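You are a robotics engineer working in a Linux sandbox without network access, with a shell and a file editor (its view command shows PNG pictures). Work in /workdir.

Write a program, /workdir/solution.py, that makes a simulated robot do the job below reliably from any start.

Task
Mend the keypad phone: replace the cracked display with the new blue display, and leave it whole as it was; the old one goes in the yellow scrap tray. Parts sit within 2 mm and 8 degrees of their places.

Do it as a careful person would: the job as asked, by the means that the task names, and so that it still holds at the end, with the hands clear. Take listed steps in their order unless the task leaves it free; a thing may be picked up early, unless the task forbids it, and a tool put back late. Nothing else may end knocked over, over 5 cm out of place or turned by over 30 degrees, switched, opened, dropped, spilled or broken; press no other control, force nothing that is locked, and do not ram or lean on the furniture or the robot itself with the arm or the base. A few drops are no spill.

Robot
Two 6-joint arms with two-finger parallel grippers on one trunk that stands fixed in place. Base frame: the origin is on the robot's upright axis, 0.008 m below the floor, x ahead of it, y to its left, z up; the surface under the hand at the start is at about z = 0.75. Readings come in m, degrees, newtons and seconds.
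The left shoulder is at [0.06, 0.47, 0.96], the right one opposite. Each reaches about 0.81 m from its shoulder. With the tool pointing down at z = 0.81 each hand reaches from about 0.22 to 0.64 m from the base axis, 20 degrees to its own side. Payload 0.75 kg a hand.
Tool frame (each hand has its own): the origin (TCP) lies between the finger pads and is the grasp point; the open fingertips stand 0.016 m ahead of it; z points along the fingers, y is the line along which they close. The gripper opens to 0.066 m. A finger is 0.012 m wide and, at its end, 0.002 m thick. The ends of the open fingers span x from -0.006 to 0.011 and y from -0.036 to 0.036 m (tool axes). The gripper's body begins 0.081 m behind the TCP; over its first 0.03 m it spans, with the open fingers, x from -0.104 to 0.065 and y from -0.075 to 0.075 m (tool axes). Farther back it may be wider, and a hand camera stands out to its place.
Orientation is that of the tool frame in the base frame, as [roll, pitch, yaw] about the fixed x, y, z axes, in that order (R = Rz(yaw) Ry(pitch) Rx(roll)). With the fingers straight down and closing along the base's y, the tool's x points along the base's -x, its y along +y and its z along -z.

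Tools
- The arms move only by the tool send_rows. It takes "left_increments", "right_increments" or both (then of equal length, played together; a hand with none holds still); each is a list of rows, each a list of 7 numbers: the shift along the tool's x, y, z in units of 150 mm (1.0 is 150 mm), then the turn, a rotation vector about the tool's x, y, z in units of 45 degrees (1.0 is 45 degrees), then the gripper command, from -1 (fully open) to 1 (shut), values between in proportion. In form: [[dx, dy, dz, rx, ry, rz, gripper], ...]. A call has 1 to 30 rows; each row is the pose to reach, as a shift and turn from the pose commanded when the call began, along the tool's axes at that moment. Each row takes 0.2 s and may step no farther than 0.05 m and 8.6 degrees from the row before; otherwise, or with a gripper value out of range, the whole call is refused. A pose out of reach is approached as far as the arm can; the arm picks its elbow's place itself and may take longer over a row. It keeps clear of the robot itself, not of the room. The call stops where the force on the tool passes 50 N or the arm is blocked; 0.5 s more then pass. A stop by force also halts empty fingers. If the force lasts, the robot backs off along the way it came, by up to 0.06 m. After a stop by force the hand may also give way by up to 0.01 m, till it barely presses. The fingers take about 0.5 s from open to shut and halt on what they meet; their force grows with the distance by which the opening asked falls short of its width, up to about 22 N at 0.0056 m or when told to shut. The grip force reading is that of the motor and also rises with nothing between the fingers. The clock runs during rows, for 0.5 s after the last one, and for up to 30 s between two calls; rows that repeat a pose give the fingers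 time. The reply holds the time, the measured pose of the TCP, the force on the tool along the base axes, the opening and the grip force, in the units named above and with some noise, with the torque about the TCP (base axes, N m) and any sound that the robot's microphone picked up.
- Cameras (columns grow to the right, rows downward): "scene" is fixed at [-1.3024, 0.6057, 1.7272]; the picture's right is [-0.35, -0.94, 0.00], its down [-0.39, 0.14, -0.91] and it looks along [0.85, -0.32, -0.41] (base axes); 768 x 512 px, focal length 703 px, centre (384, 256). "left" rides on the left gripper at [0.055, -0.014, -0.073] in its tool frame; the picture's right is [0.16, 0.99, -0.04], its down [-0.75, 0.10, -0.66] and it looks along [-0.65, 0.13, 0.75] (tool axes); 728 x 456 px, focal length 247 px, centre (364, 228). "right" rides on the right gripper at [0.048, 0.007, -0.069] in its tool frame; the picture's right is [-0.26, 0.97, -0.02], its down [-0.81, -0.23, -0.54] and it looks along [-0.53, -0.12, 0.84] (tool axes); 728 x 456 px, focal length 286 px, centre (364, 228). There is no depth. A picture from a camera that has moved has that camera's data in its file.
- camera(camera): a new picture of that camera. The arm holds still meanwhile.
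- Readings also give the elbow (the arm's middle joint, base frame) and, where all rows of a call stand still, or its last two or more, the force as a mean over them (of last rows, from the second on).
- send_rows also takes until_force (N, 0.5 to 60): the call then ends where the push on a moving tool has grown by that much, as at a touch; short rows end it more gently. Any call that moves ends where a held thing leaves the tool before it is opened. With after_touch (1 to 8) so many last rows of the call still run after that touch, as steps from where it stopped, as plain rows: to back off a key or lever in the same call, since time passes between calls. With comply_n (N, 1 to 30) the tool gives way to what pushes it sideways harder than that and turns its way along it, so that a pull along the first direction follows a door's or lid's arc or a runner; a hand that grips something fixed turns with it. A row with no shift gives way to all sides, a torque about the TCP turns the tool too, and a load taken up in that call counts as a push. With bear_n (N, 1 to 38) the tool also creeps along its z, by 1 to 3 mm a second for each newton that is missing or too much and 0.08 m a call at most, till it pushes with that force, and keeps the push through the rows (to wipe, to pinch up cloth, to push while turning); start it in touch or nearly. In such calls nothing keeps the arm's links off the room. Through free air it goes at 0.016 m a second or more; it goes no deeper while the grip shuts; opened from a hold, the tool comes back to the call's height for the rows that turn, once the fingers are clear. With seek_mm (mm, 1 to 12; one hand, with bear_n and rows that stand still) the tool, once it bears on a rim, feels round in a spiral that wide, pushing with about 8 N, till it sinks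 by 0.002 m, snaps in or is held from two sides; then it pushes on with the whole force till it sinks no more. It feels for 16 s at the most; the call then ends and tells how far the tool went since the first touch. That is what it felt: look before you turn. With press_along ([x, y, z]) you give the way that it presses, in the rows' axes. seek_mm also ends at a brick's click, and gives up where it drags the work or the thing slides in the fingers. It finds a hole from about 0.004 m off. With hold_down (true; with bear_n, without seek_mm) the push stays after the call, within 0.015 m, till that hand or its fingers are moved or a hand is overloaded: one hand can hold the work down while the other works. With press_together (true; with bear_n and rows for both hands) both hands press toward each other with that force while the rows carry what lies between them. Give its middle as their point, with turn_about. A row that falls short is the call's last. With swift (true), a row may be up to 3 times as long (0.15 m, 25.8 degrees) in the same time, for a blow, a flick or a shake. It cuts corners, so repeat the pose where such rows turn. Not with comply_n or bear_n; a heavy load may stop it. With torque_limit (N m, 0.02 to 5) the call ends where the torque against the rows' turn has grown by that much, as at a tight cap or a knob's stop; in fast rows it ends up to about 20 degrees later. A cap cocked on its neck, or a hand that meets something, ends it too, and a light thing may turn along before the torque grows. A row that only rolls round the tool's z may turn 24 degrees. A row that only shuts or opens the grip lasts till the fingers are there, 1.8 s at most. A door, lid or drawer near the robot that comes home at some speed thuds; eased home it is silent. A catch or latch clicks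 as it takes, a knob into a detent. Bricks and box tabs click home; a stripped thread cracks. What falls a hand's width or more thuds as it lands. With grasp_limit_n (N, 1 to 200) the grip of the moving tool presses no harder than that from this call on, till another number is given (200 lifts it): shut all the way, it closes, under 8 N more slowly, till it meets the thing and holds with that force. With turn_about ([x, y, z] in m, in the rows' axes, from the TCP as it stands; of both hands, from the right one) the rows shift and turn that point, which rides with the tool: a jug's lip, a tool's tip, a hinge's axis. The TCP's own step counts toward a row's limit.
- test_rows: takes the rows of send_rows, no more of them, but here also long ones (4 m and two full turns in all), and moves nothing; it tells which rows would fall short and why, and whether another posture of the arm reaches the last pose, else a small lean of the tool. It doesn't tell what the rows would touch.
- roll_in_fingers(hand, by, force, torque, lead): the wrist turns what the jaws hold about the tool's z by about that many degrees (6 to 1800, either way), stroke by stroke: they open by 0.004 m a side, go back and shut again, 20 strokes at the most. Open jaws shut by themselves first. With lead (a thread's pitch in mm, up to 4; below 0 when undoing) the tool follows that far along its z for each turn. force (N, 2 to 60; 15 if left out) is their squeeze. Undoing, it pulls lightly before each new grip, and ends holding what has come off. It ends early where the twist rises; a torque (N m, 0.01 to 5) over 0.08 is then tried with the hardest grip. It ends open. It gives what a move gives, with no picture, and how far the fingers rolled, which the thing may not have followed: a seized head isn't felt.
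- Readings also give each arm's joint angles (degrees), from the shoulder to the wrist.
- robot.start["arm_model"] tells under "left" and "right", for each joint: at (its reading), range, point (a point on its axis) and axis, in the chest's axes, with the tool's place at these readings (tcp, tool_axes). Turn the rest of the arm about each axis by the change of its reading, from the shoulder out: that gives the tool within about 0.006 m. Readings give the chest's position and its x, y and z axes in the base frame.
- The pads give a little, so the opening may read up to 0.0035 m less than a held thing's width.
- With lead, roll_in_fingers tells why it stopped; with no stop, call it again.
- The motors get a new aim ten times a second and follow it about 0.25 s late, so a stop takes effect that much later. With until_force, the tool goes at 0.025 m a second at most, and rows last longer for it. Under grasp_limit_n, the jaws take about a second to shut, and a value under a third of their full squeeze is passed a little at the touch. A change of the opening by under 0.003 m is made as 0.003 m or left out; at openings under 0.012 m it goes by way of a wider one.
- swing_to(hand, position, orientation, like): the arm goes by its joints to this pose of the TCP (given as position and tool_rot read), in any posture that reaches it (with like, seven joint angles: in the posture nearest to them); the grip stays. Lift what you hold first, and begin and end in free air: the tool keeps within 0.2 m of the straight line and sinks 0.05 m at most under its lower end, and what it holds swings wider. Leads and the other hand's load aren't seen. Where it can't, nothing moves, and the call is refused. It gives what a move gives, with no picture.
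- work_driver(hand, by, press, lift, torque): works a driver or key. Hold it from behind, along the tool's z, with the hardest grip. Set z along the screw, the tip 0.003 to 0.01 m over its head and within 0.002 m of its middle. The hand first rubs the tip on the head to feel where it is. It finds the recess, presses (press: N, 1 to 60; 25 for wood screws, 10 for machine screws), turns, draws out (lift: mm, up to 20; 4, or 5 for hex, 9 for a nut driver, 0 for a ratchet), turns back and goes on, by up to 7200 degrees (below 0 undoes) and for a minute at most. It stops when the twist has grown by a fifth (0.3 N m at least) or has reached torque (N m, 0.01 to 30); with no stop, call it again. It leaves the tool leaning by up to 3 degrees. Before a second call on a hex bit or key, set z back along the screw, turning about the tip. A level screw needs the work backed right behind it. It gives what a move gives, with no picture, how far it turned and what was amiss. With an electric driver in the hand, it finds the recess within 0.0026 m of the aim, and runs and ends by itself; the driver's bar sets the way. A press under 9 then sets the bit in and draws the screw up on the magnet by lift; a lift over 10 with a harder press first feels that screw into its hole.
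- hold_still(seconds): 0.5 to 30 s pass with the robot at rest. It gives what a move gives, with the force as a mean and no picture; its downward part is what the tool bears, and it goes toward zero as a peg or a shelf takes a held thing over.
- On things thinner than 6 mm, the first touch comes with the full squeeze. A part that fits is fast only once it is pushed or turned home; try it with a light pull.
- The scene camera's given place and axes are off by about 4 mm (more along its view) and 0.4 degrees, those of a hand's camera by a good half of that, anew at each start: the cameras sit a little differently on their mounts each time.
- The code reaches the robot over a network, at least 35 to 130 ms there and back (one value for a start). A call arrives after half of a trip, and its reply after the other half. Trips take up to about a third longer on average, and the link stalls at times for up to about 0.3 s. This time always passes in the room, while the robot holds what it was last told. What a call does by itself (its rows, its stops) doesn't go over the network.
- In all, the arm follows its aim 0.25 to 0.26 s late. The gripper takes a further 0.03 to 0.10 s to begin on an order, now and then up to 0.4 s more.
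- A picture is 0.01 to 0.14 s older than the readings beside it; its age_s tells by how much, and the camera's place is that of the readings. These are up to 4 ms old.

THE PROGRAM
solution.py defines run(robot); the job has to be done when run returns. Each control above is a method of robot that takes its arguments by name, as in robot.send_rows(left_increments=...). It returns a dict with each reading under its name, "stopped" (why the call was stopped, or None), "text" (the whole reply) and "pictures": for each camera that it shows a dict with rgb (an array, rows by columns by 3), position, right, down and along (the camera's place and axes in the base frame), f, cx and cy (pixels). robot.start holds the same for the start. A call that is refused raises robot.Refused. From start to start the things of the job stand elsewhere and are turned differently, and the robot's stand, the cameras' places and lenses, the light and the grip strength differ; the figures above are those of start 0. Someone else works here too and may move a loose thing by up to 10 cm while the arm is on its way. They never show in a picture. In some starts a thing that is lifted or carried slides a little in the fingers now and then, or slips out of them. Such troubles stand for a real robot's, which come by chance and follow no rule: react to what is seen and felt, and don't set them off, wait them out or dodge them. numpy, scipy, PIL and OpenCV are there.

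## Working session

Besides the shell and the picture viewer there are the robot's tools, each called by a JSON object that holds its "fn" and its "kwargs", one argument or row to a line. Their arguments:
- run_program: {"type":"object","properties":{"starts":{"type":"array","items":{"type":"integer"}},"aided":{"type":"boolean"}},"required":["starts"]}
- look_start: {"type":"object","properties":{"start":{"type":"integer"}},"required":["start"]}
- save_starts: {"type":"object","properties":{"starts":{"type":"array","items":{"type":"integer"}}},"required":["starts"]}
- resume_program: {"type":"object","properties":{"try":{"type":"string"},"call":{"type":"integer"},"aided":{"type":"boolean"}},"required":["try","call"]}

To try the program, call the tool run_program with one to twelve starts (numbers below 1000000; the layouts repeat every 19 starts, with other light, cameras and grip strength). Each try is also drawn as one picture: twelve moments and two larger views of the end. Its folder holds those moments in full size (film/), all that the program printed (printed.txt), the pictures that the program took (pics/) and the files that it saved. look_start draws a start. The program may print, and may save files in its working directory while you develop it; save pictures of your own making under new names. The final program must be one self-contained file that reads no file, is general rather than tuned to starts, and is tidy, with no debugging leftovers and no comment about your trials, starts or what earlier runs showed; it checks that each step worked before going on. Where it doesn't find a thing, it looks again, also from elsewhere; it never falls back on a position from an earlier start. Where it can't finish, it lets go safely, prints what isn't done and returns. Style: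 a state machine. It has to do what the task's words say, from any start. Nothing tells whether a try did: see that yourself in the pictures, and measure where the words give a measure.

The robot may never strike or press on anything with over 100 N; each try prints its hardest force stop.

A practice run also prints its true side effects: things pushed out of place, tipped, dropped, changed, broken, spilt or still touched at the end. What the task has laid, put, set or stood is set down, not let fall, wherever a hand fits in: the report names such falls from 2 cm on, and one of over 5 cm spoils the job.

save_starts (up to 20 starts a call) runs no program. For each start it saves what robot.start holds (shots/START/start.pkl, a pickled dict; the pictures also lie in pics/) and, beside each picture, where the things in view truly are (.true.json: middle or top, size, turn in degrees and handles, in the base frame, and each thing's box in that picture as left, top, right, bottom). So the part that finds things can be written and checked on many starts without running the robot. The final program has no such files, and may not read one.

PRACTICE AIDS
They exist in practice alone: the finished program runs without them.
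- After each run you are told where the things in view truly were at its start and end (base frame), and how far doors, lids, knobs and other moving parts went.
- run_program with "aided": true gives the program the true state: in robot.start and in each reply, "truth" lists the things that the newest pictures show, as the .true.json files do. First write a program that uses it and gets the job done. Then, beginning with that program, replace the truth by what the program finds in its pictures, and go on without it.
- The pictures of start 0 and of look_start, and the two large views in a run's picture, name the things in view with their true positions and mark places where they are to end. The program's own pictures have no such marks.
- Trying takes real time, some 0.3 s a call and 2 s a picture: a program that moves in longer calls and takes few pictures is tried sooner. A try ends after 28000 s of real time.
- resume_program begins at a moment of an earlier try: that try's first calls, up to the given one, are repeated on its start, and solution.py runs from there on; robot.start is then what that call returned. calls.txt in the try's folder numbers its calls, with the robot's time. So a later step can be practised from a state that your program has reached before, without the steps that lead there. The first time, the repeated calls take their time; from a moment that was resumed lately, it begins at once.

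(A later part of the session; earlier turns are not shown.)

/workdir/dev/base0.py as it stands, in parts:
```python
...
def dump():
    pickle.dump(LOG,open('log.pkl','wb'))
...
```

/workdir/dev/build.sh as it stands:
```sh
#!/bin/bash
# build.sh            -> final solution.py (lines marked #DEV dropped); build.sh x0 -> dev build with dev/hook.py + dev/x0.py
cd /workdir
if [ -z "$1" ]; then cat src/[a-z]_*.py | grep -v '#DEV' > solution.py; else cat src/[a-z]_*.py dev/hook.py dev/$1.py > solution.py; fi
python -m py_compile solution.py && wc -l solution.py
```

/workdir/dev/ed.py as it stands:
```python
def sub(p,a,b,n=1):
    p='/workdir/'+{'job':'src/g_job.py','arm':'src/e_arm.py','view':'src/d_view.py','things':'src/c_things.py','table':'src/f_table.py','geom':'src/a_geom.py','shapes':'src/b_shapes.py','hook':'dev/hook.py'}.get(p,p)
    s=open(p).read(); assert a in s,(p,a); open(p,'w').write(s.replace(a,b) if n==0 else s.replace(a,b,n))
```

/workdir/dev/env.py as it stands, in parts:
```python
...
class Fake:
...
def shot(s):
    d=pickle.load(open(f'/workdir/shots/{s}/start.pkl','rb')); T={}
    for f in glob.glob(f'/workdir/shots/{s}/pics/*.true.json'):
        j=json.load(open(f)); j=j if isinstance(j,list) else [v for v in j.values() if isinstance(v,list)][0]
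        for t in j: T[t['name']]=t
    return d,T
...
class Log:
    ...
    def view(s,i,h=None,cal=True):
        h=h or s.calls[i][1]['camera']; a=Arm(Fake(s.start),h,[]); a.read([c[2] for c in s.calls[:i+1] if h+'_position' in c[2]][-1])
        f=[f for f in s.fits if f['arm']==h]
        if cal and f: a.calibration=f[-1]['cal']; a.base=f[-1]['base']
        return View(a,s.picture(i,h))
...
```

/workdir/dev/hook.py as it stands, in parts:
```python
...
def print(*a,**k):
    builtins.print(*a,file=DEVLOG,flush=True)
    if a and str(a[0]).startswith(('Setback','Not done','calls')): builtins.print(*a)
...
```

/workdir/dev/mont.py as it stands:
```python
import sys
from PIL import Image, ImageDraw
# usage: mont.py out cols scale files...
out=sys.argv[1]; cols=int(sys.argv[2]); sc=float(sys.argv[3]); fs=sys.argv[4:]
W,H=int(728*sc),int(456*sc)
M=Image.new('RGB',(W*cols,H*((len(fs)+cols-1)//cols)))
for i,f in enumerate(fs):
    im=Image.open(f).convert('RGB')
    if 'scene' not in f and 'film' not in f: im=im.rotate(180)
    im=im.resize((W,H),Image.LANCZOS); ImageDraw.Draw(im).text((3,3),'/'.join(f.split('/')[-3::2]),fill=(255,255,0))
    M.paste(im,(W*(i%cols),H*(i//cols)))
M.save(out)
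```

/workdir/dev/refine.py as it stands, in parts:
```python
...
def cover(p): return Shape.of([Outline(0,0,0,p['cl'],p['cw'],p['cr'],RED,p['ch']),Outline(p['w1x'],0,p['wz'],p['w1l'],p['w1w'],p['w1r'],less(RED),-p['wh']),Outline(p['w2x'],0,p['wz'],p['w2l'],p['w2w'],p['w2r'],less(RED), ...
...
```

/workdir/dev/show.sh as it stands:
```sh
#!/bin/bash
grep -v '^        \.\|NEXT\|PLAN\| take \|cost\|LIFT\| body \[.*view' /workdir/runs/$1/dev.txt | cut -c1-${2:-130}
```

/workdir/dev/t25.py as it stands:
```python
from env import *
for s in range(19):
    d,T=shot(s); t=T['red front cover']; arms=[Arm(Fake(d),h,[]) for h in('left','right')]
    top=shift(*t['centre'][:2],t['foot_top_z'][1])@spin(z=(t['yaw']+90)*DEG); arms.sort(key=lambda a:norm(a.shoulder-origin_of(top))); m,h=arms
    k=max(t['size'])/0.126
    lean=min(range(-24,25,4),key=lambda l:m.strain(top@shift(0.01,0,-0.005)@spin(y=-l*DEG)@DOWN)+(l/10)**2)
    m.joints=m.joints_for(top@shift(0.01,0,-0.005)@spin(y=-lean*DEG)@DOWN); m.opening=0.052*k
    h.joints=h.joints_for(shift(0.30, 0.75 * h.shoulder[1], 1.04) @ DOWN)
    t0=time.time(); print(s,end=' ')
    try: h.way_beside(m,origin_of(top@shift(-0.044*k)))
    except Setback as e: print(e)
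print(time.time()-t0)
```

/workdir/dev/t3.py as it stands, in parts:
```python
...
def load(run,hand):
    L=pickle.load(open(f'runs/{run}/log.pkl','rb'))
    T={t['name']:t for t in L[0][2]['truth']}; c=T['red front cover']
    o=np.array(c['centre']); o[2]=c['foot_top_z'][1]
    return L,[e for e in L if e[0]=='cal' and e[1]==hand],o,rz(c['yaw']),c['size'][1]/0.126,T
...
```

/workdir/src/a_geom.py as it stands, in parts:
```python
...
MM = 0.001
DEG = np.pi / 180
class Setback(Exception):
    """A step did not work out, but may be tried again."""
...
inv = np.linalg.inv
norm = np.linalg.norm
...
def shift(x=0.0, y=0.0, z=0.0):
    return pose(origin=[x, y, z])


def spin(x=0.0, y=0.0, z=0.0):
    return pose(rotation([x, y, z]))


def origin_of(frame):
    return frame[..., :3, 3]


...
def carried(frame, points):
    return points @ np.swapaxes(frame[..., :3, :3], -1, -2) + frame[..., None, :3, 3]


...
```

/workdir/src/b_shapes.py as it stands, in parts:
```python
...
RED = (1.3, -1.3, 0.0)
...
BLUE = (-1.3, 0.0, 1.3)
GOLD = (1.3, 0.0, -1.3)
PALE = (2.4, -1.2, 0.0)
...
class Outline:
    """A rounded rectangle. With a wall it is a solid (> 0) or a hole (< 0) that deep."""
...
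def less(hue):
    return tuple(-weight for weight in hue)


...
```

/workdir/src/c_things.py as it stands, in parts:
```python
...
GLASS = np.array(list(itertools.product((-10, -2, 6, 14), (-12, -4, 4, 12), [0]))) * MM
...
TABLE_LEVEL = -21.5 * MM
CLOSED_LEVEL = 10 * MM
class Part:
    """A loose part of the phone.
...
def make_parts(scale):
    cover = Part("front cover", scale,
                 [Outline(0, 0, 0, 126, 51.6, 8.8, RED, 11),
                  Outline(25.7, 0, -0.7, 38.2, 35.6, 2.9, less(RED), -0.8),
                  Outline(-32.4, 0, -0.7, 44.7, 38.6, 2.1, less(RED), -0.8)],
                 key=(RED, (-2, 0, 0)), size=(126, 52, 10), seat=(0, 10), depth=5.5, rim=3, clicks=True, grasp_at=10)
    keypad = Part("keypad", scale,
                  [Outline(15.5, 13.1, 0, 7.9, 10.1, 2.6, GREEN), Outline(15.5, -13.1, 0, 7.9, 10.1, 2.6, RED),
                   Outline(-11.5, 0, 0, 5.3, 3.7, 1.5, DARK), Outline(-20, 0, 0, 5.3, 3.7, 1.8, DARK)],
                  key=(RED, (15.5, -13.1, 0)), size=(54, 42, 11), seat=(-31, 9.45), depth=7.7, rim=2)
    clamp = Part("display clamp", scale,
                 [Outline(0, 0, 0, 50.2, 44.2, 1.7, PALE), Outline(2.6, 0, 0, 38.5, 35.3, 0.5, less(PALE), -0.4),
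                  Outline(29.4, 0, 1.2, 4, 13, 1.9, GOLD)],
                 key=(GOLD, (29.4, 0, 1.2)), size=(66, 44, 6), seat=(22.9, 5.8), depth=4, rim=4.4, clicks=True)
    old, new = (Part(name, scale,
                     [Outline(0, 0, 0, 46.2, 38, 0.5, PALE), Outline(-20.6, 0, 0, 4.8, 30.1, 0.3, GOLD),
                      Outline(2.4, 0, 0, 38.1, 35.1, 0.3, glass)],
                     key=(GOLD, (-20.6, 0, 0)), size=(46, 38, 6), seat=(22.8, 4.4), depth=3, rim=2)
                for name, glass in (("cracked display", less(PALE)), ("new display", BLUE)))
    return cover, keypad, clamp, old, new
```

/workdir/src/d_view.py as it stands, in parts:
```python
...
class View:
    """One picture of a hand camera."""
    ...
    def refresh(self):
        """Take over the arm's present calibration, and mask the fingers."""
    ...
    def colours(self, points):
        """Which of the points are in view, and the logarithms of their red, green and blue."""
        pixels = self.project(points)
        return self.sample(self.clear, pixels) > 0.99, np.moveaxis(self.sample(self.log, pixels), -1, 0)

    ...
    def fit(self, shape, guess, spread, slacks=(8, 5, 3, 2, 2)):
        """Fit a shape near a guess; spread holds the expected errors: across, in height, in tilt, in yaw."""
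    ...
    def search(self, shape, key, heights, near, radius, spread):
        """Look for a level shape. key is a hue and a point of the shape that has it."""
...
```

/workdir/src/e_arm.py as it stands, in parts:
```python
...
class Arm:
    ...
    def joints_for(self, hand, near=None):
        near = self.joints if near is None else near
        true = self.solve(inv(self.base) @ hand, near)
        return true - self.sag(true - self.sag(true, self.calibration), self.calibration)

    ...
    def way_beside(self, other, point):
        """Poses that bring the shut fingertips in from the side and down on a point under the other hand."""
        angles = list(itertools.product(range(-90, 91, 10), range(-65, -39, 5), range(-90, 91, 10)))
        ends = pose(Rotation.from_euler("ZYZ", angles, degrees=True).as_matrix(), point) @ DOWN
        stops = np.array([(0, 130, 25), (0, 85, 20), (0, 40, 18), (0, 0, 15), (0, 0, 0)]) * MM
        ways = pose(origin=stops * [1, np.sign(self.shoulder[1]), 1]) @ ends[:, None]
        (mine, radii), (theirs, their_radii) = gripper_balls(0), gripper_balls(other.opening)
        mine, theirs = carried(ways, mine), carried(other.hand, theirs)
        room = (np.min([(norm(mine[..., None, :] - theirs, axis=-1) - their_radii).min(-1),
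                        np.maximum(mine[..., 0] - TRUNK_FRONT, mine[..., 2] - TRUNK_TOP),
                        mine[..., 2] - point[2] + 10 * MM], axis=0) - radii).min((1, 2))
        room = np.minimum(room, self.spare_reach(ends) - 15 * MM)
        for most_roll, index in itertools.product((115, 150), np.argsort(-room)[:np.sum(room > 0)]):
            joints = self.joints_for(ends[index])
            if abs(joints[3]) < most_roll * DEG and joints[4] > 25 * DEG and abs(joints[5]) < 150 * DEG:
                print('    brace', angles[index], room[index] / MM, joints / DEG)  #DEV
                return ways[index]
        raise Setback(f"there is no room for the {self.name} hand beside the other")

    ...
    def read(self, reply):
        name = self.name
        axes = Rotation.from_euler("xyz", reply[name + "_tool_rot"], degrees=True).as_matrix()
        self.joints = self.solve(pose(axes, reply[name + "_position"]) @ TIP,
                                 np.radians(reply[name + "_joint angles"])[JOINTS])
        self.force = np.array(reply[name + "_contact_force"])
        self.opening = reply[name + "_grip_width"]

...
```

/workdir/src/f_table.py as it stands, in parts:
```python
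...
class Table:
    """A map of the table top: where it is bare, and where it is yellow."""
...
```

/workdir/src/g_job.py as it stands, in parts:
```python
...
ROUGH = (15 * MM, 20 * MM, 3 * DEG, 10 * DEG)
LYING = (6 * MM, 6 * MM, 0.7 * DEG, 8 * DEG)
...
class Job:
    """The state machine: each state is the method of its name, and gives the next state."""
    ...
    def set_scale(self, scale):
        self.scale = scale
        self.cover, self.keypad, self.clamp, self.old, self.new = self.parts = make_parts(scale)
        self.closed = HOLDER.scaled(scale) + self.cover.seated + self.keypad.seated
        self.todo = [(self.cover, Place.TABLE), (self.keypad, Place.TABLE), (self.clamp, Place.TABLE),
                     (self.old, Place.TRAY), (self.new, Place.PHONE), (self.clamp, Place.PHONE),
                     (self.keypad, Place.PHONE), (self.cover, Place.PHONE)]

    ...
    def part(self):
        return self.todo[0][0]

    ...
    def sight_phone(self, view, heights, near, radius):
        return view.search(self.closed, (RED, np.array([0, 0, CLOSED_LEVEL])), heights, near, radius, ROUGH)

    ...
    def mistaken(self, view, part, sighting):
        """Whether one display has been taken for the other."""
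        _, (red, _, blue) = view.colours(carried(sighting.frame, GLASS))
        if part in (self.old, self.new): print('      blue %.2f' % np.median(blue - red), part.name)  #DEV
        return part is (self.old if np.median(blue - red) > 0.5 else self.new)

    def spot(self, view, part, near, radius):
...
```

```bash
cd /workdir/dev && python - <<'EOF'
from ed import sub
sub('view','''        """Look for a level shape. key is a hue and a point of the shape that has it."""
        hue, anchor = key
        pixels = np.argwhere((self.log @ np.float32(hue) > 0.55) & (self.clear > 0))[:, ::-1]
''','''        """Look for a level shape. key gives the hue, middle and breadth of a patch on it."""
        hue, anchor, breadth = key
        span = int(1.8 * breadth * self.focal / max(self.eye[2, 3] - max(heights), 0.06)) + 4
        response = cv2.morphologyEx(cv2.blur(self.log @ np.float32(hue), (3, 3)), cv2.MORPH_TOPHAT,
                                    np.ones((span, span), np.uint8)) * self.clear
        pixels = np.argwhere(response > 0.15)[np.argsort(-response[response > 0.15]), ::-1]
''')
sub('view','''            spots = spots[np.unique(np.round(spots / (3 * MM)), axis=0, return_index=True)[1]]
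            spots = spots[np.argsort(norm(spots - origin_of(self.eye), axis=1))[:2000]]
''','''            cells = np.round(spots[:, :2] / (3 * MM)) @ [1, 1000]
            spots = spots[np.sort(np.unique(cells, return_index=True)[1])[:1500]]
''')
sub('view','''    def trace(self, shape, frame):''','''    def glass(self, frame):
        """How streaky and how blue a display's glass looks."""
        seen, (red, _, blue) = self.colours(carried(frame, GLASS))
        if not seen.any():
            return 0.0, 0.0
        streaks = cv2.morphologyEx(cv2.blur(red, (2, 2)), cv2.MORPH_TOPHAT, np.ones((7, 7), np.uint8))
        return np.percentile(streaks[seen], 90), np.median((blue - red)[seen])

    def trace(self, shape, frame):''')
sub('things','''GLASS = np.array(list(itertools.product((-10, -2, 6, 14), (-12, -4, 4, 12), [0]))) * MM
''','''GLASS = np.stack(np.mgrid[-9:16, -12:13, :1], -1)[:, :, 0] * MM
''')
sub('things',"key is a hue with a point that has it; seat","key gives the hue, middle and breadth of a patch on it; seat")
sub('things',"(key[0], key[1] * unit), size","(key[0], key[1] * unit, key[2] * MM), size")
sub('things',"key=(RED, (-2, 0, 0))","key=(RED, (-2, 0, 0), 20)")
sub('things',"key=(RED, (15.5, -13.1, 0))","key=(RED, (15.5, -13.1, 0), 8)")
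sub('things',"key=(GOLD, (29.4, 0, 1.2))","key=(GOLD, (29.4, 0, 1.2), 4)")
sub('things','''key=(GOLD, (-20.6, 0, 0)), size=(46, 38, 6), seat=(22.8, 4.4), depth=3, rim=2)
                for name, glass in (("cracked display", less(PALE)), ("new display", BLUE)))''','''key=key, size=(46, 38, 6), seat=(22.8, 4.4), depth=3, rim=2)
                for name, glass, key in (("cracked display", less(PALE), (GOLD, (-20.6, 0, 0), 5)),
                                         ("new display", BLUE, (BLUE, (2.4, 0, 0), 35))))''')
sub('job',"(RED, np.array([0, 0, CLOSED_LEVEL])), heights","(RED, origin_of(self.cover.seat), 20 * MM), heights")
sub('things',"CLOSED_LEVEL = 10 * MM\n","")
EOF
cat > t29.py <<'EOF'
# perception on saved starts
from env import *
import os
from multiprocessing import Pool
def one(s):
    d,T=shot(s); J=Job(Fake(d)); out=[]; ims=[]; t=T['red front cover']; k=t['size'][1]/0.126; kz=(t['foot_top_z'][1]-T['yellow scrap tray']['foot_top_z'][0])/0.0315 if 'yellow scrap tray' in T else .9
    TP=shift(*t['centre'][:2],t['foot_top_z'][0])@spin(z=(t['yaw']+90)*DEG)
    for a in J.arms:
        J.set_scale(np.array([.97,.97,.88])); v=View(a,d['pictures'][a.name])
        box={x['name']:x for x in (lambda j: j if isinstance(j,list) else [q for q in j.values() if isinstance(q,list)][0])(json.load(open(f'/workdir/shots/{s}/pics/000_{a.name}.true.json')))}
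        def vis(n):
            if n not in box: return 0
            l,u,r,b=[int(x) for x in box[n]['box']]; return float(v.clear[max(u,0):b,max(l,0):r].mean()) if min(l,u)>2 and r<725 and b<453 else 0.01
        p=J.sight_phone(v,J.high-np.arange(0.14,0.40,0.02),np.array([0.4,0]),0.35); r=dict(s=s,h=a.name,pv=vis('red front cover'),pm=p.matched if p is not None else 0,pok=bool(p),nv=vis('new blue display'))
        J.set_scale(np.array([k,k,kz]))
        if p:
            p=v.fit(J.closed,p.frame,ROUGH); a.base=TP@inv(p.frame); v.refresh(); r['og']=v.glass(TP@J.old.seat)
            if r['nv']>0.5:
                n=v.search(J.new.shape,J.new.key,TP[2,3]+TABLE_LEVEL*kz+J.new.size[2]+np.array([0,10,20,30])*MM,origin_of(v.hand),0.4,LYING)
                r['nm']=n.matched if n is not None else 0; r['ne']=norm(origin_of(n.frame)-T['new blue display']['centre']) if n is not None else 1
                if n is not None: r['ng']=v.glass(n.frame)
            if vis('yellow scrap tray')>0.7:
                tb=Table(TP[2,3]+TABLE_LEVEL*kz); c=np.array(T['yellow scrap tray']['centre']); seen,col=v.colours(carried(shift(c[0],c[1],tb.height+0.004),GLASS)); r['y']=np.median(col.reshape(3,-1),1)
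                seen,col=tb.colours(v,0); r['t']=np.median(col[:,seen],1)
        out.append(r)
    return out
if __name__=='__main__':
    R=sum(Pool(2).map(one,sorted(int(x) for x in os.listdir('/workdir/shots'))),[]); pickle.dump(R,open('/workdir/tmp/R.pkl','wb'))
    print('phone missed',[(r['s'],r['h'],round(r['pv'],2),round(float(r['pm']),2)) for r in R if not r['pok'] and r['pv']>0.6],'found',sum(r['pok'] for r in R))
    N=[r for r in R if 'nm' in r]; print('new',len(N),'missed',[(r['s'],r['h'],round(r['nv'],2),round(float(r['nm']),2),round(float(r['ne']),3)) for r in N if r['nm']<0.55 or r['ne']>0.03])
    q=[0,5,50,95,100]; print('match',np.percentile([r['nm'] for r in N if r['ne']<0.03],q))
    print('old glass',np.percentile([r['og'] for r in R if 'og' in r and r['pv']>0.8],q,axis=0).T); print('new glass',np.percentile([r['ng'] for r in N if r['ne']<0.03],q,axis=0).T)
    for k in 'yt':
        Y=np.array([r[k] for r in R if k in r]); print(k,len(Y),'g-b',np.percentile(Y[:,1]-Y[:,2],q),'r-g',np.percentile(Y[:,0]-Y[:,1],q),'g',np.percentile(np.exp(Y[:,1])-12,q))
EOF
python - <<'EOF'
import json; j=json.load(open('/workdir/shots/0/pics/000_right.true.json')); print(str(j)[:600])
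EOF
time OMP_NUM_THREADS=1 python t29.py
```

```text
{'time_s': 0.0, 'things': [{'name': 'new blue display', 'centre': [0.4, -0.235, 0.766], 'size': [0.038, 0.046, 0.006], 'yaw': 83.0, 'tilt': 0, 'foot_top_z': [0.763, 0.769], 'box': [327, 112, 365, 157]}, {'name': 'white keypad', 'centre': [0.35, -0.061, 0.775], 'size': [0.042, 0.054, 0.011], 'yaw': -88.0, 'tilt': 0, 'foot_top_z': [0.769, 0.78], 'box': [476, 5, 518, 71]}, {'name': 'keypad phone body', 'centre': [0.381, -0.06, 0.766], 'size': [0.052, 0.126, 0.01], 'yaw': -88.0, 'tilt': 0, 'foot_top_z': [0.761, 0.771], 'box': [464, 0, 519, 132]}, {'name': 'steel display clamp', 'centre': [0.406, -multiprocessing.pool.RemoteTraceback: 
"""
Traceback (most recent call last):
  File "/workdir/dev/t29.py", line 14, in one
    p=J.sight_phone(v,J.high-np.arange(0.14,0.40,0.02),np.array([0.4,0]),0.35); r=dict(s=s,h=a.name,pv=vis('red front cover'),pm=p.matched if p is not None else 0,pok=bool(p),nv=vis('new blue display'))
                                                                                                                                                                                  ~~~^^^^^^^^^^^^^^^^^^^^
  File "/workdir/dev/t29.py", line 13, in vis
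    l,u,r,b=[int(x) for x in box[n]['box']]; return float(v.clear[max(u,0):b,max(l,0):r].mean()) if min(l,u)>2 and r<725 and b<453 else 0.01
                             ~~~~~~^^^^^^^
KeyError: 'box'
"""

The above exception was the direct cause of the following exception:

Traceback (most recent call last):
  File "/workdir/dev/t29.py", line 28, in <module>
    R=sum(Pool(2).map(one,sorted(int(x) for x in os.listdir('/workdir/shots'))),[]); pickle.dump(R,open('/workdir/tmp/R.pkl','wb'))
          ~~~~~~~~~~~^^^^^^^^^^^^^^^^^^^^^^^^^^^^^^^^^^^^^^^^^^^^^^^^^^^^^^^^^^
KeyError: 'box'

real	1m0.924s
user	1m39.526s
sys	0m7.733s
```

```bash
cd /workdir/dev && sed -i "s/if n not in box: return 0/if 'box' not in box.get(n,{}): return 0/" t29.py && time OMP_NUM_THREADS=1 python t29.py 2>&1 | tail -12
```

```text
phone missed [(1, 'right', 0.94, 0.34), (7, 'right', 0.94, 0.32), (8, 'left', 0.68, 0.32), (18, 'left', 0.78, 0.54), (20, 'right', 0.95, 0.36), (29, 'left', 0.76, 0.39), (32, 'left', 0.69, 0.54), (39, 'right', 1.0, 0.35), (42, 'right', 0.9, 0.35), (43, 'left', 0.99, 0.44), (45, 'left', 1.0, 0.39), (48, 'right', 1.0, 0.42), (51, 'left', 0.87, 0.51), (58, 'right', 1.0, 0.34)] found 87
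new 54 missed [(15, 'left', 1.0, 0.44, 0.177), (34, 'left', 1.0, 0.44, 0.173), (36, 'left', 1.0, 0.5, 0.352), (36, 'right', 1.0, 0.52, 0.004), (42, 'left', 1.0, 0.41, 0.191), (53, 'left', 0.84, 0.47, 0.178)]
match [0.52  0.614 0.79  0.944 0.99 ]
old glass [[ 0.     0.     0.346  0.544  0.714]
 [-0.12   0.     0.122  0.39   0.422]]
new glass [[0.011 0.013 0.025 0.056 0.09 ]
 [0.465 0.548 0.944 1.234 1.368]]
y 60 g-b [0.165 0.583 0.908 1.344 1.643] r-g [-0.116  0.014  0.137  0.308  0.322] g [126.757 142.257 195.904 250.065 250.808]
t 60 g-b [-0.024  0.062  0.176  0.294  0.339] r-g [-0.288 -0.231 -0.132 -0.007  0.066] g [ 83.406 101.9   132.719 179.003 211.641]
real	5m46.807s
user	9m50.271s
sys	0m42.402s
```

```bash
cd /workdir/dev && python - <<'EOF'
from env import *
R=pickle.load(open('/workdir/tmp/R.pkl','rb'))
print('no phone',[s for s in range(59) if not any(r['pok'] for r in R if r['s']==s)])
print('low old',[(r['s'],r['h'],np.round(r['og'],2)) for r in R if 'og' in r and r['pv']>0.8 and r['og'][0]<0.2])
print('low y',[(r['s'],r['h'],np.round(np.exp(r['y'])-12)) for r in R if 'y' in r and r['y'][1]-r['y'][2]<0.62])
print('low new',[(r['s'],r['h'],round(float(r['nm']),2)) for r in R if 'nm' in r and r['nm']<0.68 and r['ne']<0.03])
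EOF
python mont.py ../tmp/m0.png 3 0.55 ../shots/{39,48,36}/pics/000_right.png ../shots/{43,45,36}/pics/000_left.png
```

```text
no phone [6, 12, 18, 29, 39]
low old [(3, 'left', array([0., 0.])), (4, 'right', array([ 0.02, -0.12], dtype=float32)), (9, 'right', array([0., 0.])), (13, 'right', array([0., 0.])), (15, 'left', array([0., 0.])), (20, 'left', array([0., 0.])), (23, 'right', array([0., 0.])), (30, 'right', array([0.1, 0. ], dtype=float32)), (33, 'left', array([0.08, 0.11], dtype=float32)), (34, 'left', array([0., 0.])), (36, 'right', array([0., 0.])), (42, 'left', array([0., 0.])), (47, 'left', array([0., 0.])), (49, 'right', array([0.17, 0.12], dtype=float32))]
low y [(5, 'left', array([159., 180., 151.], dtype=float32)), (14, 'left', array([173., 151.,  79.], dtype=float32)), (22, 'left', array([233., 250., 143.], dtype=float32)), (48, 'left', array([243., 242., 156.], dtype=float32))]
low new [(16, 'right', 0.61), (20, 'left', 0.62), (22, 'right', 0.65), (23, 'left', 0.68), (36, 'right', 0.52), (40, 'right', 0.64), (46, 'left', 0.62), (56, 'right', 0.64), (57, 'right', 0.61)]
```

View /workdir/tmp/m0.png

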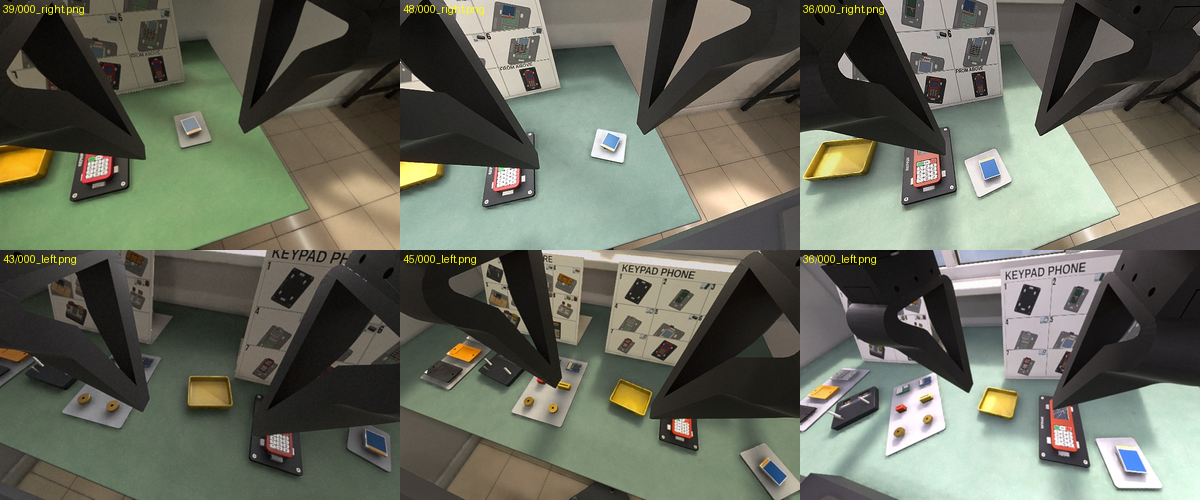

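```bash
cd /workdir/dev && python - <<'EOF'
from ed import sub
import pickle, numpy as np
R=pickle.load(open('/workdir/tmp/R.pkl','rb'))
for k in 'ty':
    Y=np.array([r[k] for r in R if k in r]); y=np.sort(Y[:,:2].min(1)-Y[:,2]); print(k,y[:5].round(2),y[-5:].round(2))
s=open('/workdir/src/c_things.py').read()
a=s.index("    old, new = (Part("); b=s.index("    return cover, keypad")
sub('things',s[a:b],'''    strip = Outline(-20.6, 0, 0, 4.8, 30.1, 0.3, GOLD)
    display = dict(size=(46, 38, 6), seat=(22.8, 4.4), depth=3, rim=2)
    old = Part("cracked display", scale,
               [strip, Outline(2.4, 0, 0, 38.1, 35.1, 0.3, less(PALE)), Outline(0, 0, 0, 46.2, 38, 0.5, PALE)],
               key=(GOLD, (-20.6, 0, 0), 5), **display)
    new = Part("new display", scale, [strip, Outline(2.4, 0, 0, 38.1, 35.1, 0.3, BLUE)],
               key=(BLUE, (2.4, 0, 0), 35), **display)
''')
sub('job','''        """Whether one display has been taken for the other."""
        _, (red, _, blue) = view.colours(carried(sighting.frame, GLASS))
        if part in (self.old, self.new): print('      blue %.2f' % np.median(blue - red), part.name)  #DEV
        return part is (self.old if np.median(blue - red) > 0.5 else self.new)
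''','''        """Whether something else has been taken for a display: the new one's glass is plain and blue."""
        streaks, blue = view.glass(sighting.frame)
        if part in (self.old, self.new): print('      glass %.2f %.2f match %.2f' % (streaks, blue, sighting.matched), part.name)  #DEV
        return part is (self.old if streaks < 0.13 and blue > 0.1 else self.new)
''')
sub('arm','''            joints = self.joints_for(ends[index])
            if abs(joints[3]) < most_roll * DEG and joints[4] > 25 * DEG and abs(joints[5]) < 150 * DEG:
''','''            joints = self.joints_for(ends[index])
            free = np.abs(joints - self.limits.mean(1)) < np.diff(self.limits)[:, 0] / 2 - 5 * DEG
            if free.all() and abs(joints[3]) < most_roll * DEG and joints[4] > 25 * DEG:
''')
EOF
python t25.py | cut -c1-100
cat > t30.py <<'EOF'
from env import *
for r in('026_start1','026_start11','026_start6','026_start3'):
    L=Log(r); S=L.d['snaps'][max(L.d['snaps'])]['job']; P=make_parts(S['scale'])[4]; out=[]
    for i in [i for i in L.cams if 38<i<56][-6:]:
        v=L.view(i); t0=time.time(); n=v.search(P.shape,P.key,S['table'][1]+P.size[2]+np.array([0,10,20,30])*MM,origin_of(v.hand),0.32,LYING)
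        if n is not None and n.matched>0.4: out.append((i,'%.2f/%.2f'%(n.in_view,n.matched),np.round(origin_of(n.frame)/MM),np.round(v.glass(n.frame),2)))
    print(r,out,round(time.time()-t0,1))
EOF
python t30.py | sed 's/array//g; s/, dtype=float32//g'
```

```text
t [-0.23 -0.23 -0.14 -0.14 -0.09] [0.18 0.2  0.25 0.26 0.26]
y [0.05 0.41 0.46 0.59 0.63] [1.34 1.34 1.37 1.48 1.64]
0     brace (-10, -50, 30) 11.734889454233462 [ 76.888  52.     74.072 -64.051  51.52  138.316]
1     brace (80, -60, -90) 5.310726236021024 [ 46.382  54.469  79.301 105.951  29.99  -36.72 ]
2     brace (-30, -50, -20) 4.091956774051837 [  70.799   52.629   94.617 -105.55    31.291  117.034
3     brace (-30, -55, -50) 10.597485151078459 [ 68.437  62.007  73.649 -96.4    30.845  71.904]
4     brace (30, -60, 60) 8.995831732043637 [ 66.312  56.229  72.977 -95.9    31.069  57.034]
5     brace (-10, -55, 60) 12.645628767909123 [ 75.313  63.22   53.003 -63.955  55.888 160.173]
6     brace (80, -60, -90) 8.83974596215565 [ 58.338  61.222  87.975 143.635  32.704 -69.496]
7     brace (-30, -60, 90) 7.8712496179650575 [  64.971   62.643   72.756 -107.298   31.294 -140.745
8     brace (-30, -55, -50) 12.441992918378123 [ 71.207  53.122  84.516 -97.187  32.969  75.205]
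9     brace (20, -60, -90) 7.781537753835978 [  70.509   55.817   87.931 -102.577   43.179 -131.796]
10     brace (30, -60, 60) 10.349364905388972 [  71.322   51.391   89.595 -108.344   37.081   76.282
11 there is no room for the left hand beside the other
12     brace (40, -50, 30) 9.460772071533695 [  70.291   55.684   89.684 -114.743   25.185  107.552]
13     brace (-30, -60, -60) 9.133607727049526 [ 64.509  62.45   62.847 -90.426  29.414  49.426]
14     brace (-40, -45, -20) 6.901263890600452 [ 73.068  54.348  74.333 -64.681  25.257  67.078]
15     brace (-20, -55, 60) 14.522091569877139 [ 70.319  64.441  51.299 -65.301  43.891 152.078]
16     brace (30, -55, -40) 6.051006037903629 [  68.299   64.705   73.852 -101.387   31.142  167.564
17     brace (0, -55, 60) 13.852256751641304 [ 76.933  64.009  51.322 -61.146  65.636  44.78 ]
18     brace (-40, -55, -90) 12.550978783248109 [  71.615   49.959   85.854 -103.108   26.208   33.9
0.0473637580871582
026_start1 [(45, '1.00/0.97', ([ 495., -146.,  754.]), ([0.02, 0.28])), (47, '1.00/0.80', ([ 490., -141.,  759.]), ([0.02, 0.3 ])), (51, '1.00/0.93', ([ 495., -146.,  754.]), ([0.02, 0.28])), (53, '1.00/0.90', ([ 492., -141.,  756.]), ([0.02, 0.29]))] 1.5
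026_start11 [(45, '1.00/0.60', ([520.,  88., 716.]), ([ 0.01, -1.01])), (51, '1.00/0.57', ([520.,  88., 716.]), ([ 0.01, -1.  ]))] 1.6
026_start6 [(44, '0.78/1.00', ([334., -44., 674.]), ([0.02, 0.61])), (46, '1.00/1.00', ([334., -44., 677.]), ([0.04, 1.07])), (48, '1.00/0.62', ([329.,  97., 697.]), ([0.29, 0.01])), (50, '1.00/0.93', ([335., -45., 677.]), ([0.01, 0.74])), (52, '1.00/1.00', ([332., -45., 675.]), ([0.01, 0.89])), (54, '0.38/0.96', ([330., -39., 666.]), ([0.02, 1.23]))] 1.0
026_start3 [(39, '1.00/0.62', ([458., -91., 702.]), ([0.28, 0.01])), (41, '1.00/0.87', ([ 395., -266.,  697.]), ([0.03, 0.82])), (43, '0.67/1.00', ([ 396., -264.,  698.]), ([0.03, 0.74])), (47, '0.73/0.98', ([ 398., -270.,  692.]), ([0.03, 0.98])), (49, '1.00/0.55', ([475., 115., 698.]), ([ 0.  , -1.24])), (51, '1.00/0.50', ([455., 280., 699.]), ([ 0.07, -0.22]))] 1.6
```

```bash
cd /workdir/dev && python - <<'EOF'
from ed import sub
s=open('/workdir/src/e_arm.py').read()
a=s.index("        for most_roll, index in"); b=s.index("        raise Setback(f\"there is no room for the {self.name} hand")
sub('arm',s[a:b],'''        for least_room, most_roll in ((4 * MM, 115 * DEG), (-8 * MM, 150 * DEG)):
            for index in np.argsort(-room)[:np.sum(room > least_room)]:
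                joints = self.joints_for(ends[index])
                free = np.abs(joints - self.limits.mean(1)) < np.diff(self.limits)[:, 0] / 2 - 4 * DEG
                if free.all() and abs(joints[3]) < most_roll and joints[4] > 25 * DEG:
                    print('    brace', angles[index], room[index] / MM, joints / DEG)  #DEV
                    return ways[index]
''')
EOF
python t25.py | cut -c1-100 | grep '^11\|^6\|^1 \|no room'; sed -i 's/\[-6:\]/[:3]/; s/for r in(.*):/for r in("026_start11",):/' t30.py; python t30.py | sed 's/array//g; s/, dtype=float32//g'; ./show.sh 026_start6 100 | grep 'peck\|push\|off\|helper\|heard\|was\|brace\|apart'; ./build.sh x6
```

```text
1     brace (80, -60, -90) 5.310726236021024 [ 46.382  54.469  79.301 105.951  29.99  -36.72 ]
6     brace (80, -60, -90) 8.83974596215565 [ 58.338  61.222  87.975 143.635  32.704 -69.496]
11 there is no room for the left hand beside the other
026_start11 [(39, '1.00/0.82', ([ 475., -117.,  708.]), ([ 0.07, -0.02])), (41, '1.00/0.60', ([ 537., -114.,  703.]), ([0.15, 0.05])), (43, '1.00/0.75', ([ 446., -282.,  688.]), ([0.01, 0.33]))] 1.0
    was [-0.4 -0.0 -0.1 | 0.1 -0.1 0.0]
      #69 heard pop stopped None [[-0.7, 0.0, 0.2]]
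    brace (50, -55, 50) 10.257499116240917 [  70.07   59.08   86.67 -137.33   25.98  101.58]
    helper [4.6 -1.3 2.4 | -0.4 -1.1 0.1] [ 1.5  2.6 14.5]
    apart [0.8 -0.2 3.9 | 0.1 -0.1 0.2] height 4.0
    was [-0.1 0.2 -0.5 | 0.0 0.3 -0.3]
    was [-0.1 0.0 -0.1 | 0.1 -0.0 -0.1]
    brace (30, -40, 30) 4.467472622557297 [ 73.05  61.99  69.63 -58.25  31.12  59.6 ]
    helper [3.9 -0.7 1.8 | -0.3 -0.6 0.6] [-1.6 -2.2 16.3]
      #233 heard pop stopped None [[3.9, -4.0, -10.4]]
    apart [-0.2 -0.0 4.1 | 0.6 -0.5 0.2] height 4.0
    was [-0.4 0.3 -0.1 | 0.2 0.2 0.2]
    peck [-0.4 0.1 0.1 | -0.2 -0.1 0.1] [-2.4  2.3  8.6] []
    off 0.6105031930052074 -0.1566957569013403
    peck [0.1 -0.7 3.3 | 0.2 -0.2 0.0] [-1.6  1.7  7.6] []
    peck [-0.2 0.4 0.6 | -0.1 -0.1 0.2] [-1.7  2.6  6.2] []
    push [0.4 0.5 -1.5 | -0.3 -0.2 0.3] [-0.2 -0.1 20.2] []
    off 0.39043919617466266 1.0215728659623862
      #425 heard snap stopped None [[-0.3, -0.8, 21.6]]
    peck [0.3 0.1 0.1 | -0.3 -0.2 0.0] [-0.1  1.2  7.4] []
    off 0.3229811888172916 0.13324334778034608
    peck [0.5 0.1 1.4 | 0.0 0.1 0.0] [-0.8  0.8  5.7] []
      #524 heard snap stopped None [[-0.6, -0.1, 10.7]]
    push [0.7 -0.2 -0.4 | -0.6 -0.2 0.0] [-1.2  0.7 22.7] ['snap']
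    off 0.48851193303377227 0.025381668111957786
1415 solution.py
```

{"fn": "run_program", "kwargs": {
  "starts": [1,11,36,14,16,12],
  "aided": true
}}

```text
start 1: the program ran to its end; ended at 863 s after 673 calls; force stops 0; side effects: none; picture: runs/029_start1/film.png
truly, at the start (base frame, m): new blue display middle [0.503, -0.13, 0.761], turned -80.0 degrees; white keypad middle [0.444, 0.073, 0.766], turned -89.0 degrees; keypad phone body middle [0.475, 0.073, 0.758], turned -89.0 degrees; steel display clamp middle [0.5, 0.074, 0.766], turned -89.0 degrees; red front cover middle [0.475, 0.073, 0.767], turned -89.0 degrees; cracked display middle [0.498, 0.074, 0.764], turned -89.0 degrees; scrap top [0.494, 0.24, 0.748], turned -91.0 degrees; yellow scrap tray middle [0.494, 0.24, 0.756], turned -91.0 degrees; blue processor board middle [0.486, 0.413, 0.76], turned -148.0 degrees; spare part board middle [0.504, -0.132, 0.751], turned -88.0 degrees; yellow screen adapter middle [0.442, 0.483, 0.762], turned -148.0 degrees; green radio board middle [0.551, 0.454, 0.76], turned -148.0 degrees; fixture parts board middle [0.475, 0.504, 0.751], turned -148.0 degrees; red power adapter middle [0.507, 0.524, 0.762], turned -148.0 degrees; brass thumb nut middle [0.4, 0.55, 0.759], turned -148.0 degrees; brass thumb nut middle [0.465, 0.59, 0.759], turned -148.0 degrees
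truly, at the end (base frame, m): new blue display middle [0.498, 0.074, 0.764], turned -90.0 degrees; white keypad middle [0.444, 0.074, 0.766], turned -90.0 degrees; keypad phone body middle [0.475, 0.074, 0.758], turned -89.0 degrees; steel display clamp middle [0.5, 0.074, 0.765], turned -91.0 degrees; red front cover middle [0.475, 0.074, 0.767], turned -91.0 degrees; cracked display middle [0.498, 0.239, 0.751], turned -92.0 degrees; scrap top [0.494, 0.24, 0.748], turned -91.0 degrees; yellow screen adapter middle [0.442, 0.483, 0.762], turned -148.0 degrees; brass thumb nut middle [0.4, 0.55, 0.759], turned -148.0 degrees; yellow scrap tray middle [0.494, 0.24, 0.756], turned -91.0 degrees; fixture parts board middle [0.475, 0.504, 0.751], turned -148.0 degrees; red power adapter middle [0.507, 0.524, 0.762], turned -148.0 degrees; brass thumb nut middle [0.465, 0.59, 0.759], turned -148.0 degrees; spare part board middle [0.504, -0.132, 0.751], turned -88.0 degrees
Setback: the fingers didn't get hold of the display clamp
Setback: the fingers didn't get hold of the display clamp
calls 674 pictures 72 real s 648

start 11: the program ran to its end; ended at 478 s after 329 calls; force stops 0; side effects: none; picture: runs/029_start11/film.png
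truly, at the start (base frame, m): new blue display middle [0.435, -0.274, 0.695], turned -69.0 degrees; white keypad middle [0.477, -0.105, 0.701], turned -89.0 degrees; keypad phone body middle [0.506, -0.104, 0.694], turned -89.0 degrees; steel display clamp middle [0.53, -0.104, 0.7], turned -89.0 degrees; red front cover middle [0.506, -0.104, 0.702], turned -89.0 degrees; cracked display middle [0.528, -0.104, 0.699], turned -89.0 degrees; scrap top [0.523, 0.074, 0.684], turned -92.0 degrees; spare part board middle [0.44, -0.274, 0.687], turned -58.0 degrees; yellow screen adapter middle [0.446, 0.26, 0.697], turned -104.0 degrees; brass thumb nut middle [0.378, 0.277, 0.695], turned -104.0 degrees; yellow scrap tray middle [0.523, 0.074, 0.691], turned -92.0 degrees; blue processor board middle [0.518, 0.242, 0.696], turned -104.0 degrees; fixture parts board middle [0.455, 0.296, 0.687], turned -104.0 degrees; red power adapter middle [0.464, 0.33, 0.697], turned -104.0 degrees; brass thumb nut middle [0.396, 0.347, 0.695], turned -104.0 degrees; green radio board middle [0.536, 0.312, 0.696], turned -104.0 degrees
truly, at the end (base frame, m): new blue display middle [0.435, -0.274, 0.695], turned -69.0 degrees; white keypad middle [0.477, -0.105, 0.701], turned -89.0 degrees; keypad phone body middle [0.506, -0.104, 0.694], turned -89.0 degrees; red front cover middle [0.507, -0.105, 0.701], turned -89.0 degrees; cracked display middle [0.528, -0.104, 0.699], turned -89.0 degrees; scrap top [0.523, 0.074, 0.684], turned -92.0 degrees; brass thumb nut middle [0.396, 0.347, 0.695], turned -104.0 degrees; brass thumb nut middle [0.378, 0.277, 0.695], turned -104.0 degrees; spare part board middle [0.44, -0.274, 0.687], turned -58.0 degrees; red power adapter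 middle [0.464, 0.33, 0.697], turned -104.0 degrees; yellow screen adapter middle [0.446, 0.26, 0.697], turned -104.0 degrees; fixture parts board middle [0.455, 0.296, 0.687], turned -104.0 degrees; green radio board middle [0.536, 0.312, 0.696], turned -104.0 degrees; blue processor board middle [0.518, 0.242, 0.696], turned -104.0 degrees; board test fixture middle [0.526, 0.489, 0.706], turned -89.0 degrees; black nest plate middle [0.385, 0.634, 0.695], turned -77.0 degrees
Setback: there is no room for the left hand beside the other
Setback: there is no room for the left hand beside the other
Setback: there is no room for the left hand beside the other
Setback: there is no room for the left hand beside the other
Setback: there is no room for the left hand beside the other
Setback: there is no room for the left hand beside the other
Setback: there is no room for the left hand beside the other
Setback: there is no room for the left hand beside the other
Setback: there is no room for the left hand beside the other
Not done: front cover on the table; keypad on the table; display clamp on the table; cracked display in the scrap tray; new display in the phone; display clamp in the phone; keypad in the phone; front cover in the phone
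calls 330 pictures 65 real s 376

start 36: the program ran to its end; ended at 258 s after 198 calls; force stops 0; side effects: none; picture: runs/029_start36/film.png
truly, at the start (base frame, m): new blue display middle [0.358, -0.055, 0.771], turned 97.0 degrees; white keypad middle [0.377, 0.081, 0.779], turned -87.0 degrees; keypad phone body middle [0.409, 0.082, 0.771], turned -87.0 degrees; red front cover middle [0.409, 0.082, 0.78], turned -87.0 degrees; cracked display middle [0.433, 0.084, 0.777], turned -87.0 degrees; scrap top [0.447, 0.261, 0.759], turned -94.0 degrees; spare part board middle [0.356, -0.05, 0.762], turned -77.0 degrees; yellow scrap tray middle [0.447, 0.261, 0.766], turned -94.0 degrees; brass thumb nut middle [0.35, 0.456, 0.771], turned -52.0 degrees; leaflet middle [0.678, 0.069, 0.904], turned -83.0 degrees; brass thumb nut middle [0.3, 0.521, 0.771], turned -52.0 degrees
truly, at the end (base frame, m): new blue display middle [0.358, -0.055, 0.771], turned 97.0 degrees; white keypad middle [0.279, 0.162, 0.76], turned 10.0 degrees; keypad phone body middle [0.409, 0.082, 0.771], turned -87.0 degrees; steel display clamp middle [0.422, 0.082, 0.78], turned -85.0 degrees; red front cover middle [0.284, 0.367, 0.76], turned -112.0 degrees; cracked display middle [0.42, 0.082, 0.778], turned -85.0 degrees; scrap top [0.447, 0.261, 0.759], turned -94.0 degrees; brass thumb nut middle [0.35, 0.456, 0.771], turned -52.0 degrees; brass thumb nut middle [0.3, 0.521, 0.771], turned -52.0 degrees; yellow scrap tray middle [0.447, 0.261, 0.766], turned -94.0 degrees; yellow screen adapter middle [0.417, 0.509, 0.774], turned -52.0 degrees; red power adapter middle [0.366, 0.573, 0.774], turned -52.0 degrees; fixture parts board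 middle [0.391, 0.542, 0.762], turned -52.0 degrees; blue processor board middle [0.487, 0.565, 0.772], turned -52.0 degrees; green radio board middle [0.436, 0.629, 0.772], turned -52.0 degrees; spare part board middle [0.356, -0.05, 0.762], turned -77.0 degrees
Setback: something is in the way of the front cover
Setback: something is in the way of the front cover
Setback: row 4 steps farther than a row can; nothing moved
Setback: row 4 steps farther than a row can; nothing moved
Setback: row 4 steps farther than a row can; nothing moved
Setback: row 4 steps farther than a row can; nothing moved
Setback: row 4 steps farther than a row can; nothing moved
Setback: row 4 steps farther than a row can; nothing moved
Setback: row 4 steps farther than a row can; nothing moved
Not done: front cover on the table; keypad on the table; display clamp on the table; cracked display in the scrap tray; new display in the phone; display clamp in the phone; keypad in the phone; front cover in the phone
calls 192 pictures 37 real s 261

start 14: the program ran to its end; ended at 1434 s after 1017 calls; force stops 1, the hardest at 50 N; side effects: none; picture: runs/029_start14/film.png
truly, at the start (base frame, m): new blue display middle [0.339, -0.243, 0.732], turned 96.0 degrees; white keypad middle [0.337, -0.117, 0.739], turned -95.0 degrees; keypad phone body middle [0.369, -0.12, 0.731], turned -95.0 degrees; steel display clamp middle [0.394, -0.122, 0.738], turned -95.0 degrees; red front cover middle [0.369, -0.12, 0.74], turned -95.0 degrees; cracked display middle [0.392, -0.122, 0.737], turned -95.0 degrees; scrap top [0.405, 0.048, 0.72], turned -83.0 degrees; yellow scrap tray middle [0.405, 0.048, 0.727], turned -83.0 degrees; spare part board middle [0.335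, -0.243, 0.722], turned -92.0 degrees; leaflet middle [0.597, -0.133, 0.856], turned -100.0 degrees; yellow screen adapter middle [0.409, 0.304, 0.733], turned -95.0 degrees; brass thumb nut middle [0.331, 0.311, 0.731], turned -95.0 degrees; blue processor board middle [0.49, 0.298, 0.732], turned -95.0 degrees; fixture parts board middle [0.412, 0.343, 0.723], turned -95.0 degrees
truly, at the end (base frame, m): new blue display middle [0.391, -0.121, 0.738], turned -95.0 degrees; keypad phone body middle [0.369, -0.12, 0.732], turned -95.0 degrees; steel display clamp middle [0.394, -0.122, 0.74], turned -95.0 degrees; red front cover middle [0.368, -0.125, 0.743], turned -94.0 degrees; cracked display middle [0.407, 0.051, 0.723], turned -51.0 degrees; scrap top [0.407, 0.049, 0.72], turned -82.0 degrees; brass thumb nut middle [0.331, 0.311, 0.731], turned -95.0 degrees; brass thumb nut middle [0.337, 0.385, 0.731], turned -95.0 degrees; yellow screen adapter middle [0.409, 0.304, 0.733], turned -95.0 degrees; red power adapter middle [0.415, 0.379, 0.733], turned -95.0 degrees; fixture parts board middle [0.412, 0.343, 0.723], turned -95.0 degrees; spare part board middle [0.335, -0.243, 0.722], turned -92.0 degrees; blue processor board middle [0.49, 0.298, 0.732], turned -95.0 degrees; green radio board middle [0.496, 0.372, 0.732], turned -95.0 degrees; board test fixture middle [0.45, 0.542, 0.743], turned -88.0 degrees; yellow scrap tray middle [0.407, 0.049, 0.727], turned -82.0 degrees
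Setback: the front cover sits askew
Setback: the left arm was stopped: stopped in row 5 (left hand): the force on the tool passed its limit at 50 N (the readings are from after the stop) (hand on the robot's body); the commanded pose is now the measured one
Setback: the front cover is not in its seat
Setback: the front cover sits askew
Setback: the right arm was stopped: stopped in row 11 (right hand): the held thing left the tool; the commanded pose is now the measured one
Setback: the front cover is not where it was
Setback: the front cover is not where it was
Setback: the front cover is not where it was
Setback: the front cover is not where it was
Not done: front cover in the phone
calls 1018 pictures 117 real s 1069

start 16: the program ran to its end; ended at 710 s after 544 calls; force stops 0; side effects: none; picture: runs/029_start16/film.png
truly, at the start (base frame, m): new blue display middle [0.477, -0.081, 0.674], turned 42.0 degrees; white keypad middle [0.406, 0.079, 0.679], turned -90.0 degrees; keypad phone body middle [0.435, 0.079, 0.673], turned -90.0 degrees; steel display clamp middle [0.46, 0.079, 0.679], turned -90.0 degrees; red front cover middle [0.435, 0.079, 0.68], turned -90.0 degrees; cracked display middle [0.457, 0.079, 0.678], turned -90.0 degrees; scrap top [0.458, 0.22, 0.664], turned -97.0 degrees; brass thumb nut middle [0.394, 0.399, 0.675], turned -80.0 degrees; yellow screen adapter middle [0.471, 0.413, 0.677], turned -80.0 degrees; spare part board middle [0.482, -0.08, 0.666], turned -122.0 degrees; yellow scrap tray middle [0.458, 0.22, 0.67], turned -97.0 degrees; brass thumb nut middle [0.381, 0.471, 0.675], turned -80.0 degrees; fixture parts board middle [0.464, 0.45, 0.666], turned -80.0 degrees; red power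 adapter middle [0.457, 0.485, 0.677], turned -80.0 degrees; blue processor board middle [0.551, 0.428, 0.675], turned -80.0 degrees; green radio board middle [0.538, 0.5, 0.675], turned -80.0 degrees
truly, at the end (base frame, m): new blue display middle [0.458, 0.079, 0.678], turned -90.0 degrees; gold mesh receiver middle [0.485, 0.079, 0.68], turned -90.0 degrees; white keypad middle [0.406, 0.079, 0.679], turned -90.0 degrees; keypad phone body middle [0.435, 0.079, 0.673], turned -90.0 degrees; steel display clamp middle [0.46, 0.079, 0.679], turned -90.0 degrees; red front cover middle [0.435, 0.079, 0.68], turned -90.0 degrees; cracked display middle [0.457, 0.218, 0.666], turned -100.0 degrees; scrap top [0.458, 0.22, 0.664], turned -97.0 degrees; brass thumb nut middle [0.394, 0.399, 0.675], turned -80.0 degrees; brass thumb nut middle [0.381, 0.471, 0.675], turned -80.0 degrees; yellow screen adapter middle [0.471, 0.413, 0.677], turned -80.0 degrees; red power adapter middle [0.457, 0.485, 0.677], turned -80.0 degrees; fixture parts board middle [0.464, 0.45, 0.666], turned -80.0 degrees; yellow scrap tray middle [0.458, 0.22, 0.67], turned -97.0 degrees; blue processor board middle [0.551, 0.428, 0.675], turned -80.0 degrees; green radio board middle [0.538, 0.5, 0.675], turned -80.0 degrees
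calls 545 pictures 61 real s 537

start 12: the program ran to its end; ended at 991 s after 732 calls; force stops 0; side effects: none; picture: runs/029_start12/film.png
truly, at the start (base frame, m): new blue display middle [0.376, -0.116, 0.68], turned -65.0 degrees; white keypad middle [0.35, 0.059, 0.688], turned -87.0 degrees; keypad phone body middle [0.379, 0.061, 0.68], turned -87.0 degrees; steel display clamp middle [0.402, 0.062, 0.687], turned -87.0 degrees; red front cover middle [0.379, 0.061, 0.689], turned -87.0 degrees; cracked display middle [0.4, 0.062, 0.686], turned -87.0 degrees; scrap top [0.418, 0.218, 0.669], turned -68.0 degrees; spare part board middle [0.372, -0.119, 0.671], turned -91.0 degrees; yellow scrap tray middle [0.418, 0.218, 0.676], turned -68.0 degrees; leaflet middle [0.628, 0.138, 0.797], turned -82.0 degrees; yellow screen adapter middle [0.387, 0.406, 0.682], turned -60.0 degrees; blue processor board middle [0.455, 0.446, 0.679], turned -60.0 degrees; fixture parts board middle [0.367, 0.439, 0.671], turned -60.0 degrees; brass thumb nut middle [0.284, 0.431, 0.68], turned -60.0 degrees; red power adapter middle [0.349, 0.47, 0.682], turned -60.0 degrees; green radio board middle [0.418, 0.51, 0.679], turned -60.0 degrees
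truly, at the end (base frame, m): new blue display middle [0.4, 0.062, 0.686], turned -87.0 degrees; white keypad middle [0.35, 0.059, 0.688], turned -87.0 degrees; keypad phone body middle [0.379, 0.061, 0.68], turned -87.0 degrees; steel display clamp middle [0.402, 0.062, 0.687], turned -87.0 degrees; red front cover middle [0.379, 0.061, 0.689], turned -87.0 degrees; cracked display middle [0.415, 0.217, 0.672], turned -62.0 degrees; yellow screen adapter middle [0.387, 0.406, 0.682], turned -60.0 degrees; red power adapter middle [0.349, 0.47, 0.682], turned -60.0 degrees; fixture parts board middle [0.367, 0.439, 0.671], turned -60.0 degrees; blue processor board middle [0.455, 0.446, 0.679], turned -60.0 degrees; yellow scrap tray middle [0.42, 0.217, 0.676], turned -68.0 degrees; green radio board middle [0.418, 0.51, 0.679], turned -60.0 degrees; spare part board middle [0.372, -0.119, 0.671], turned -91.0 degrees; board test fixture middle [0.369, 0.656, 0.692], turned -87.0 degrees; leaflet middle [0.634, 0.139, 0.797], turned -83.0 degrees
Setback: something is in the way of the cracked display
Setback: the cracked display is not where it was
Setback: the cracked display is not to be seen
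Setback: something is in the way of the cracked display
calls 733 pictures 91 real s 710
```

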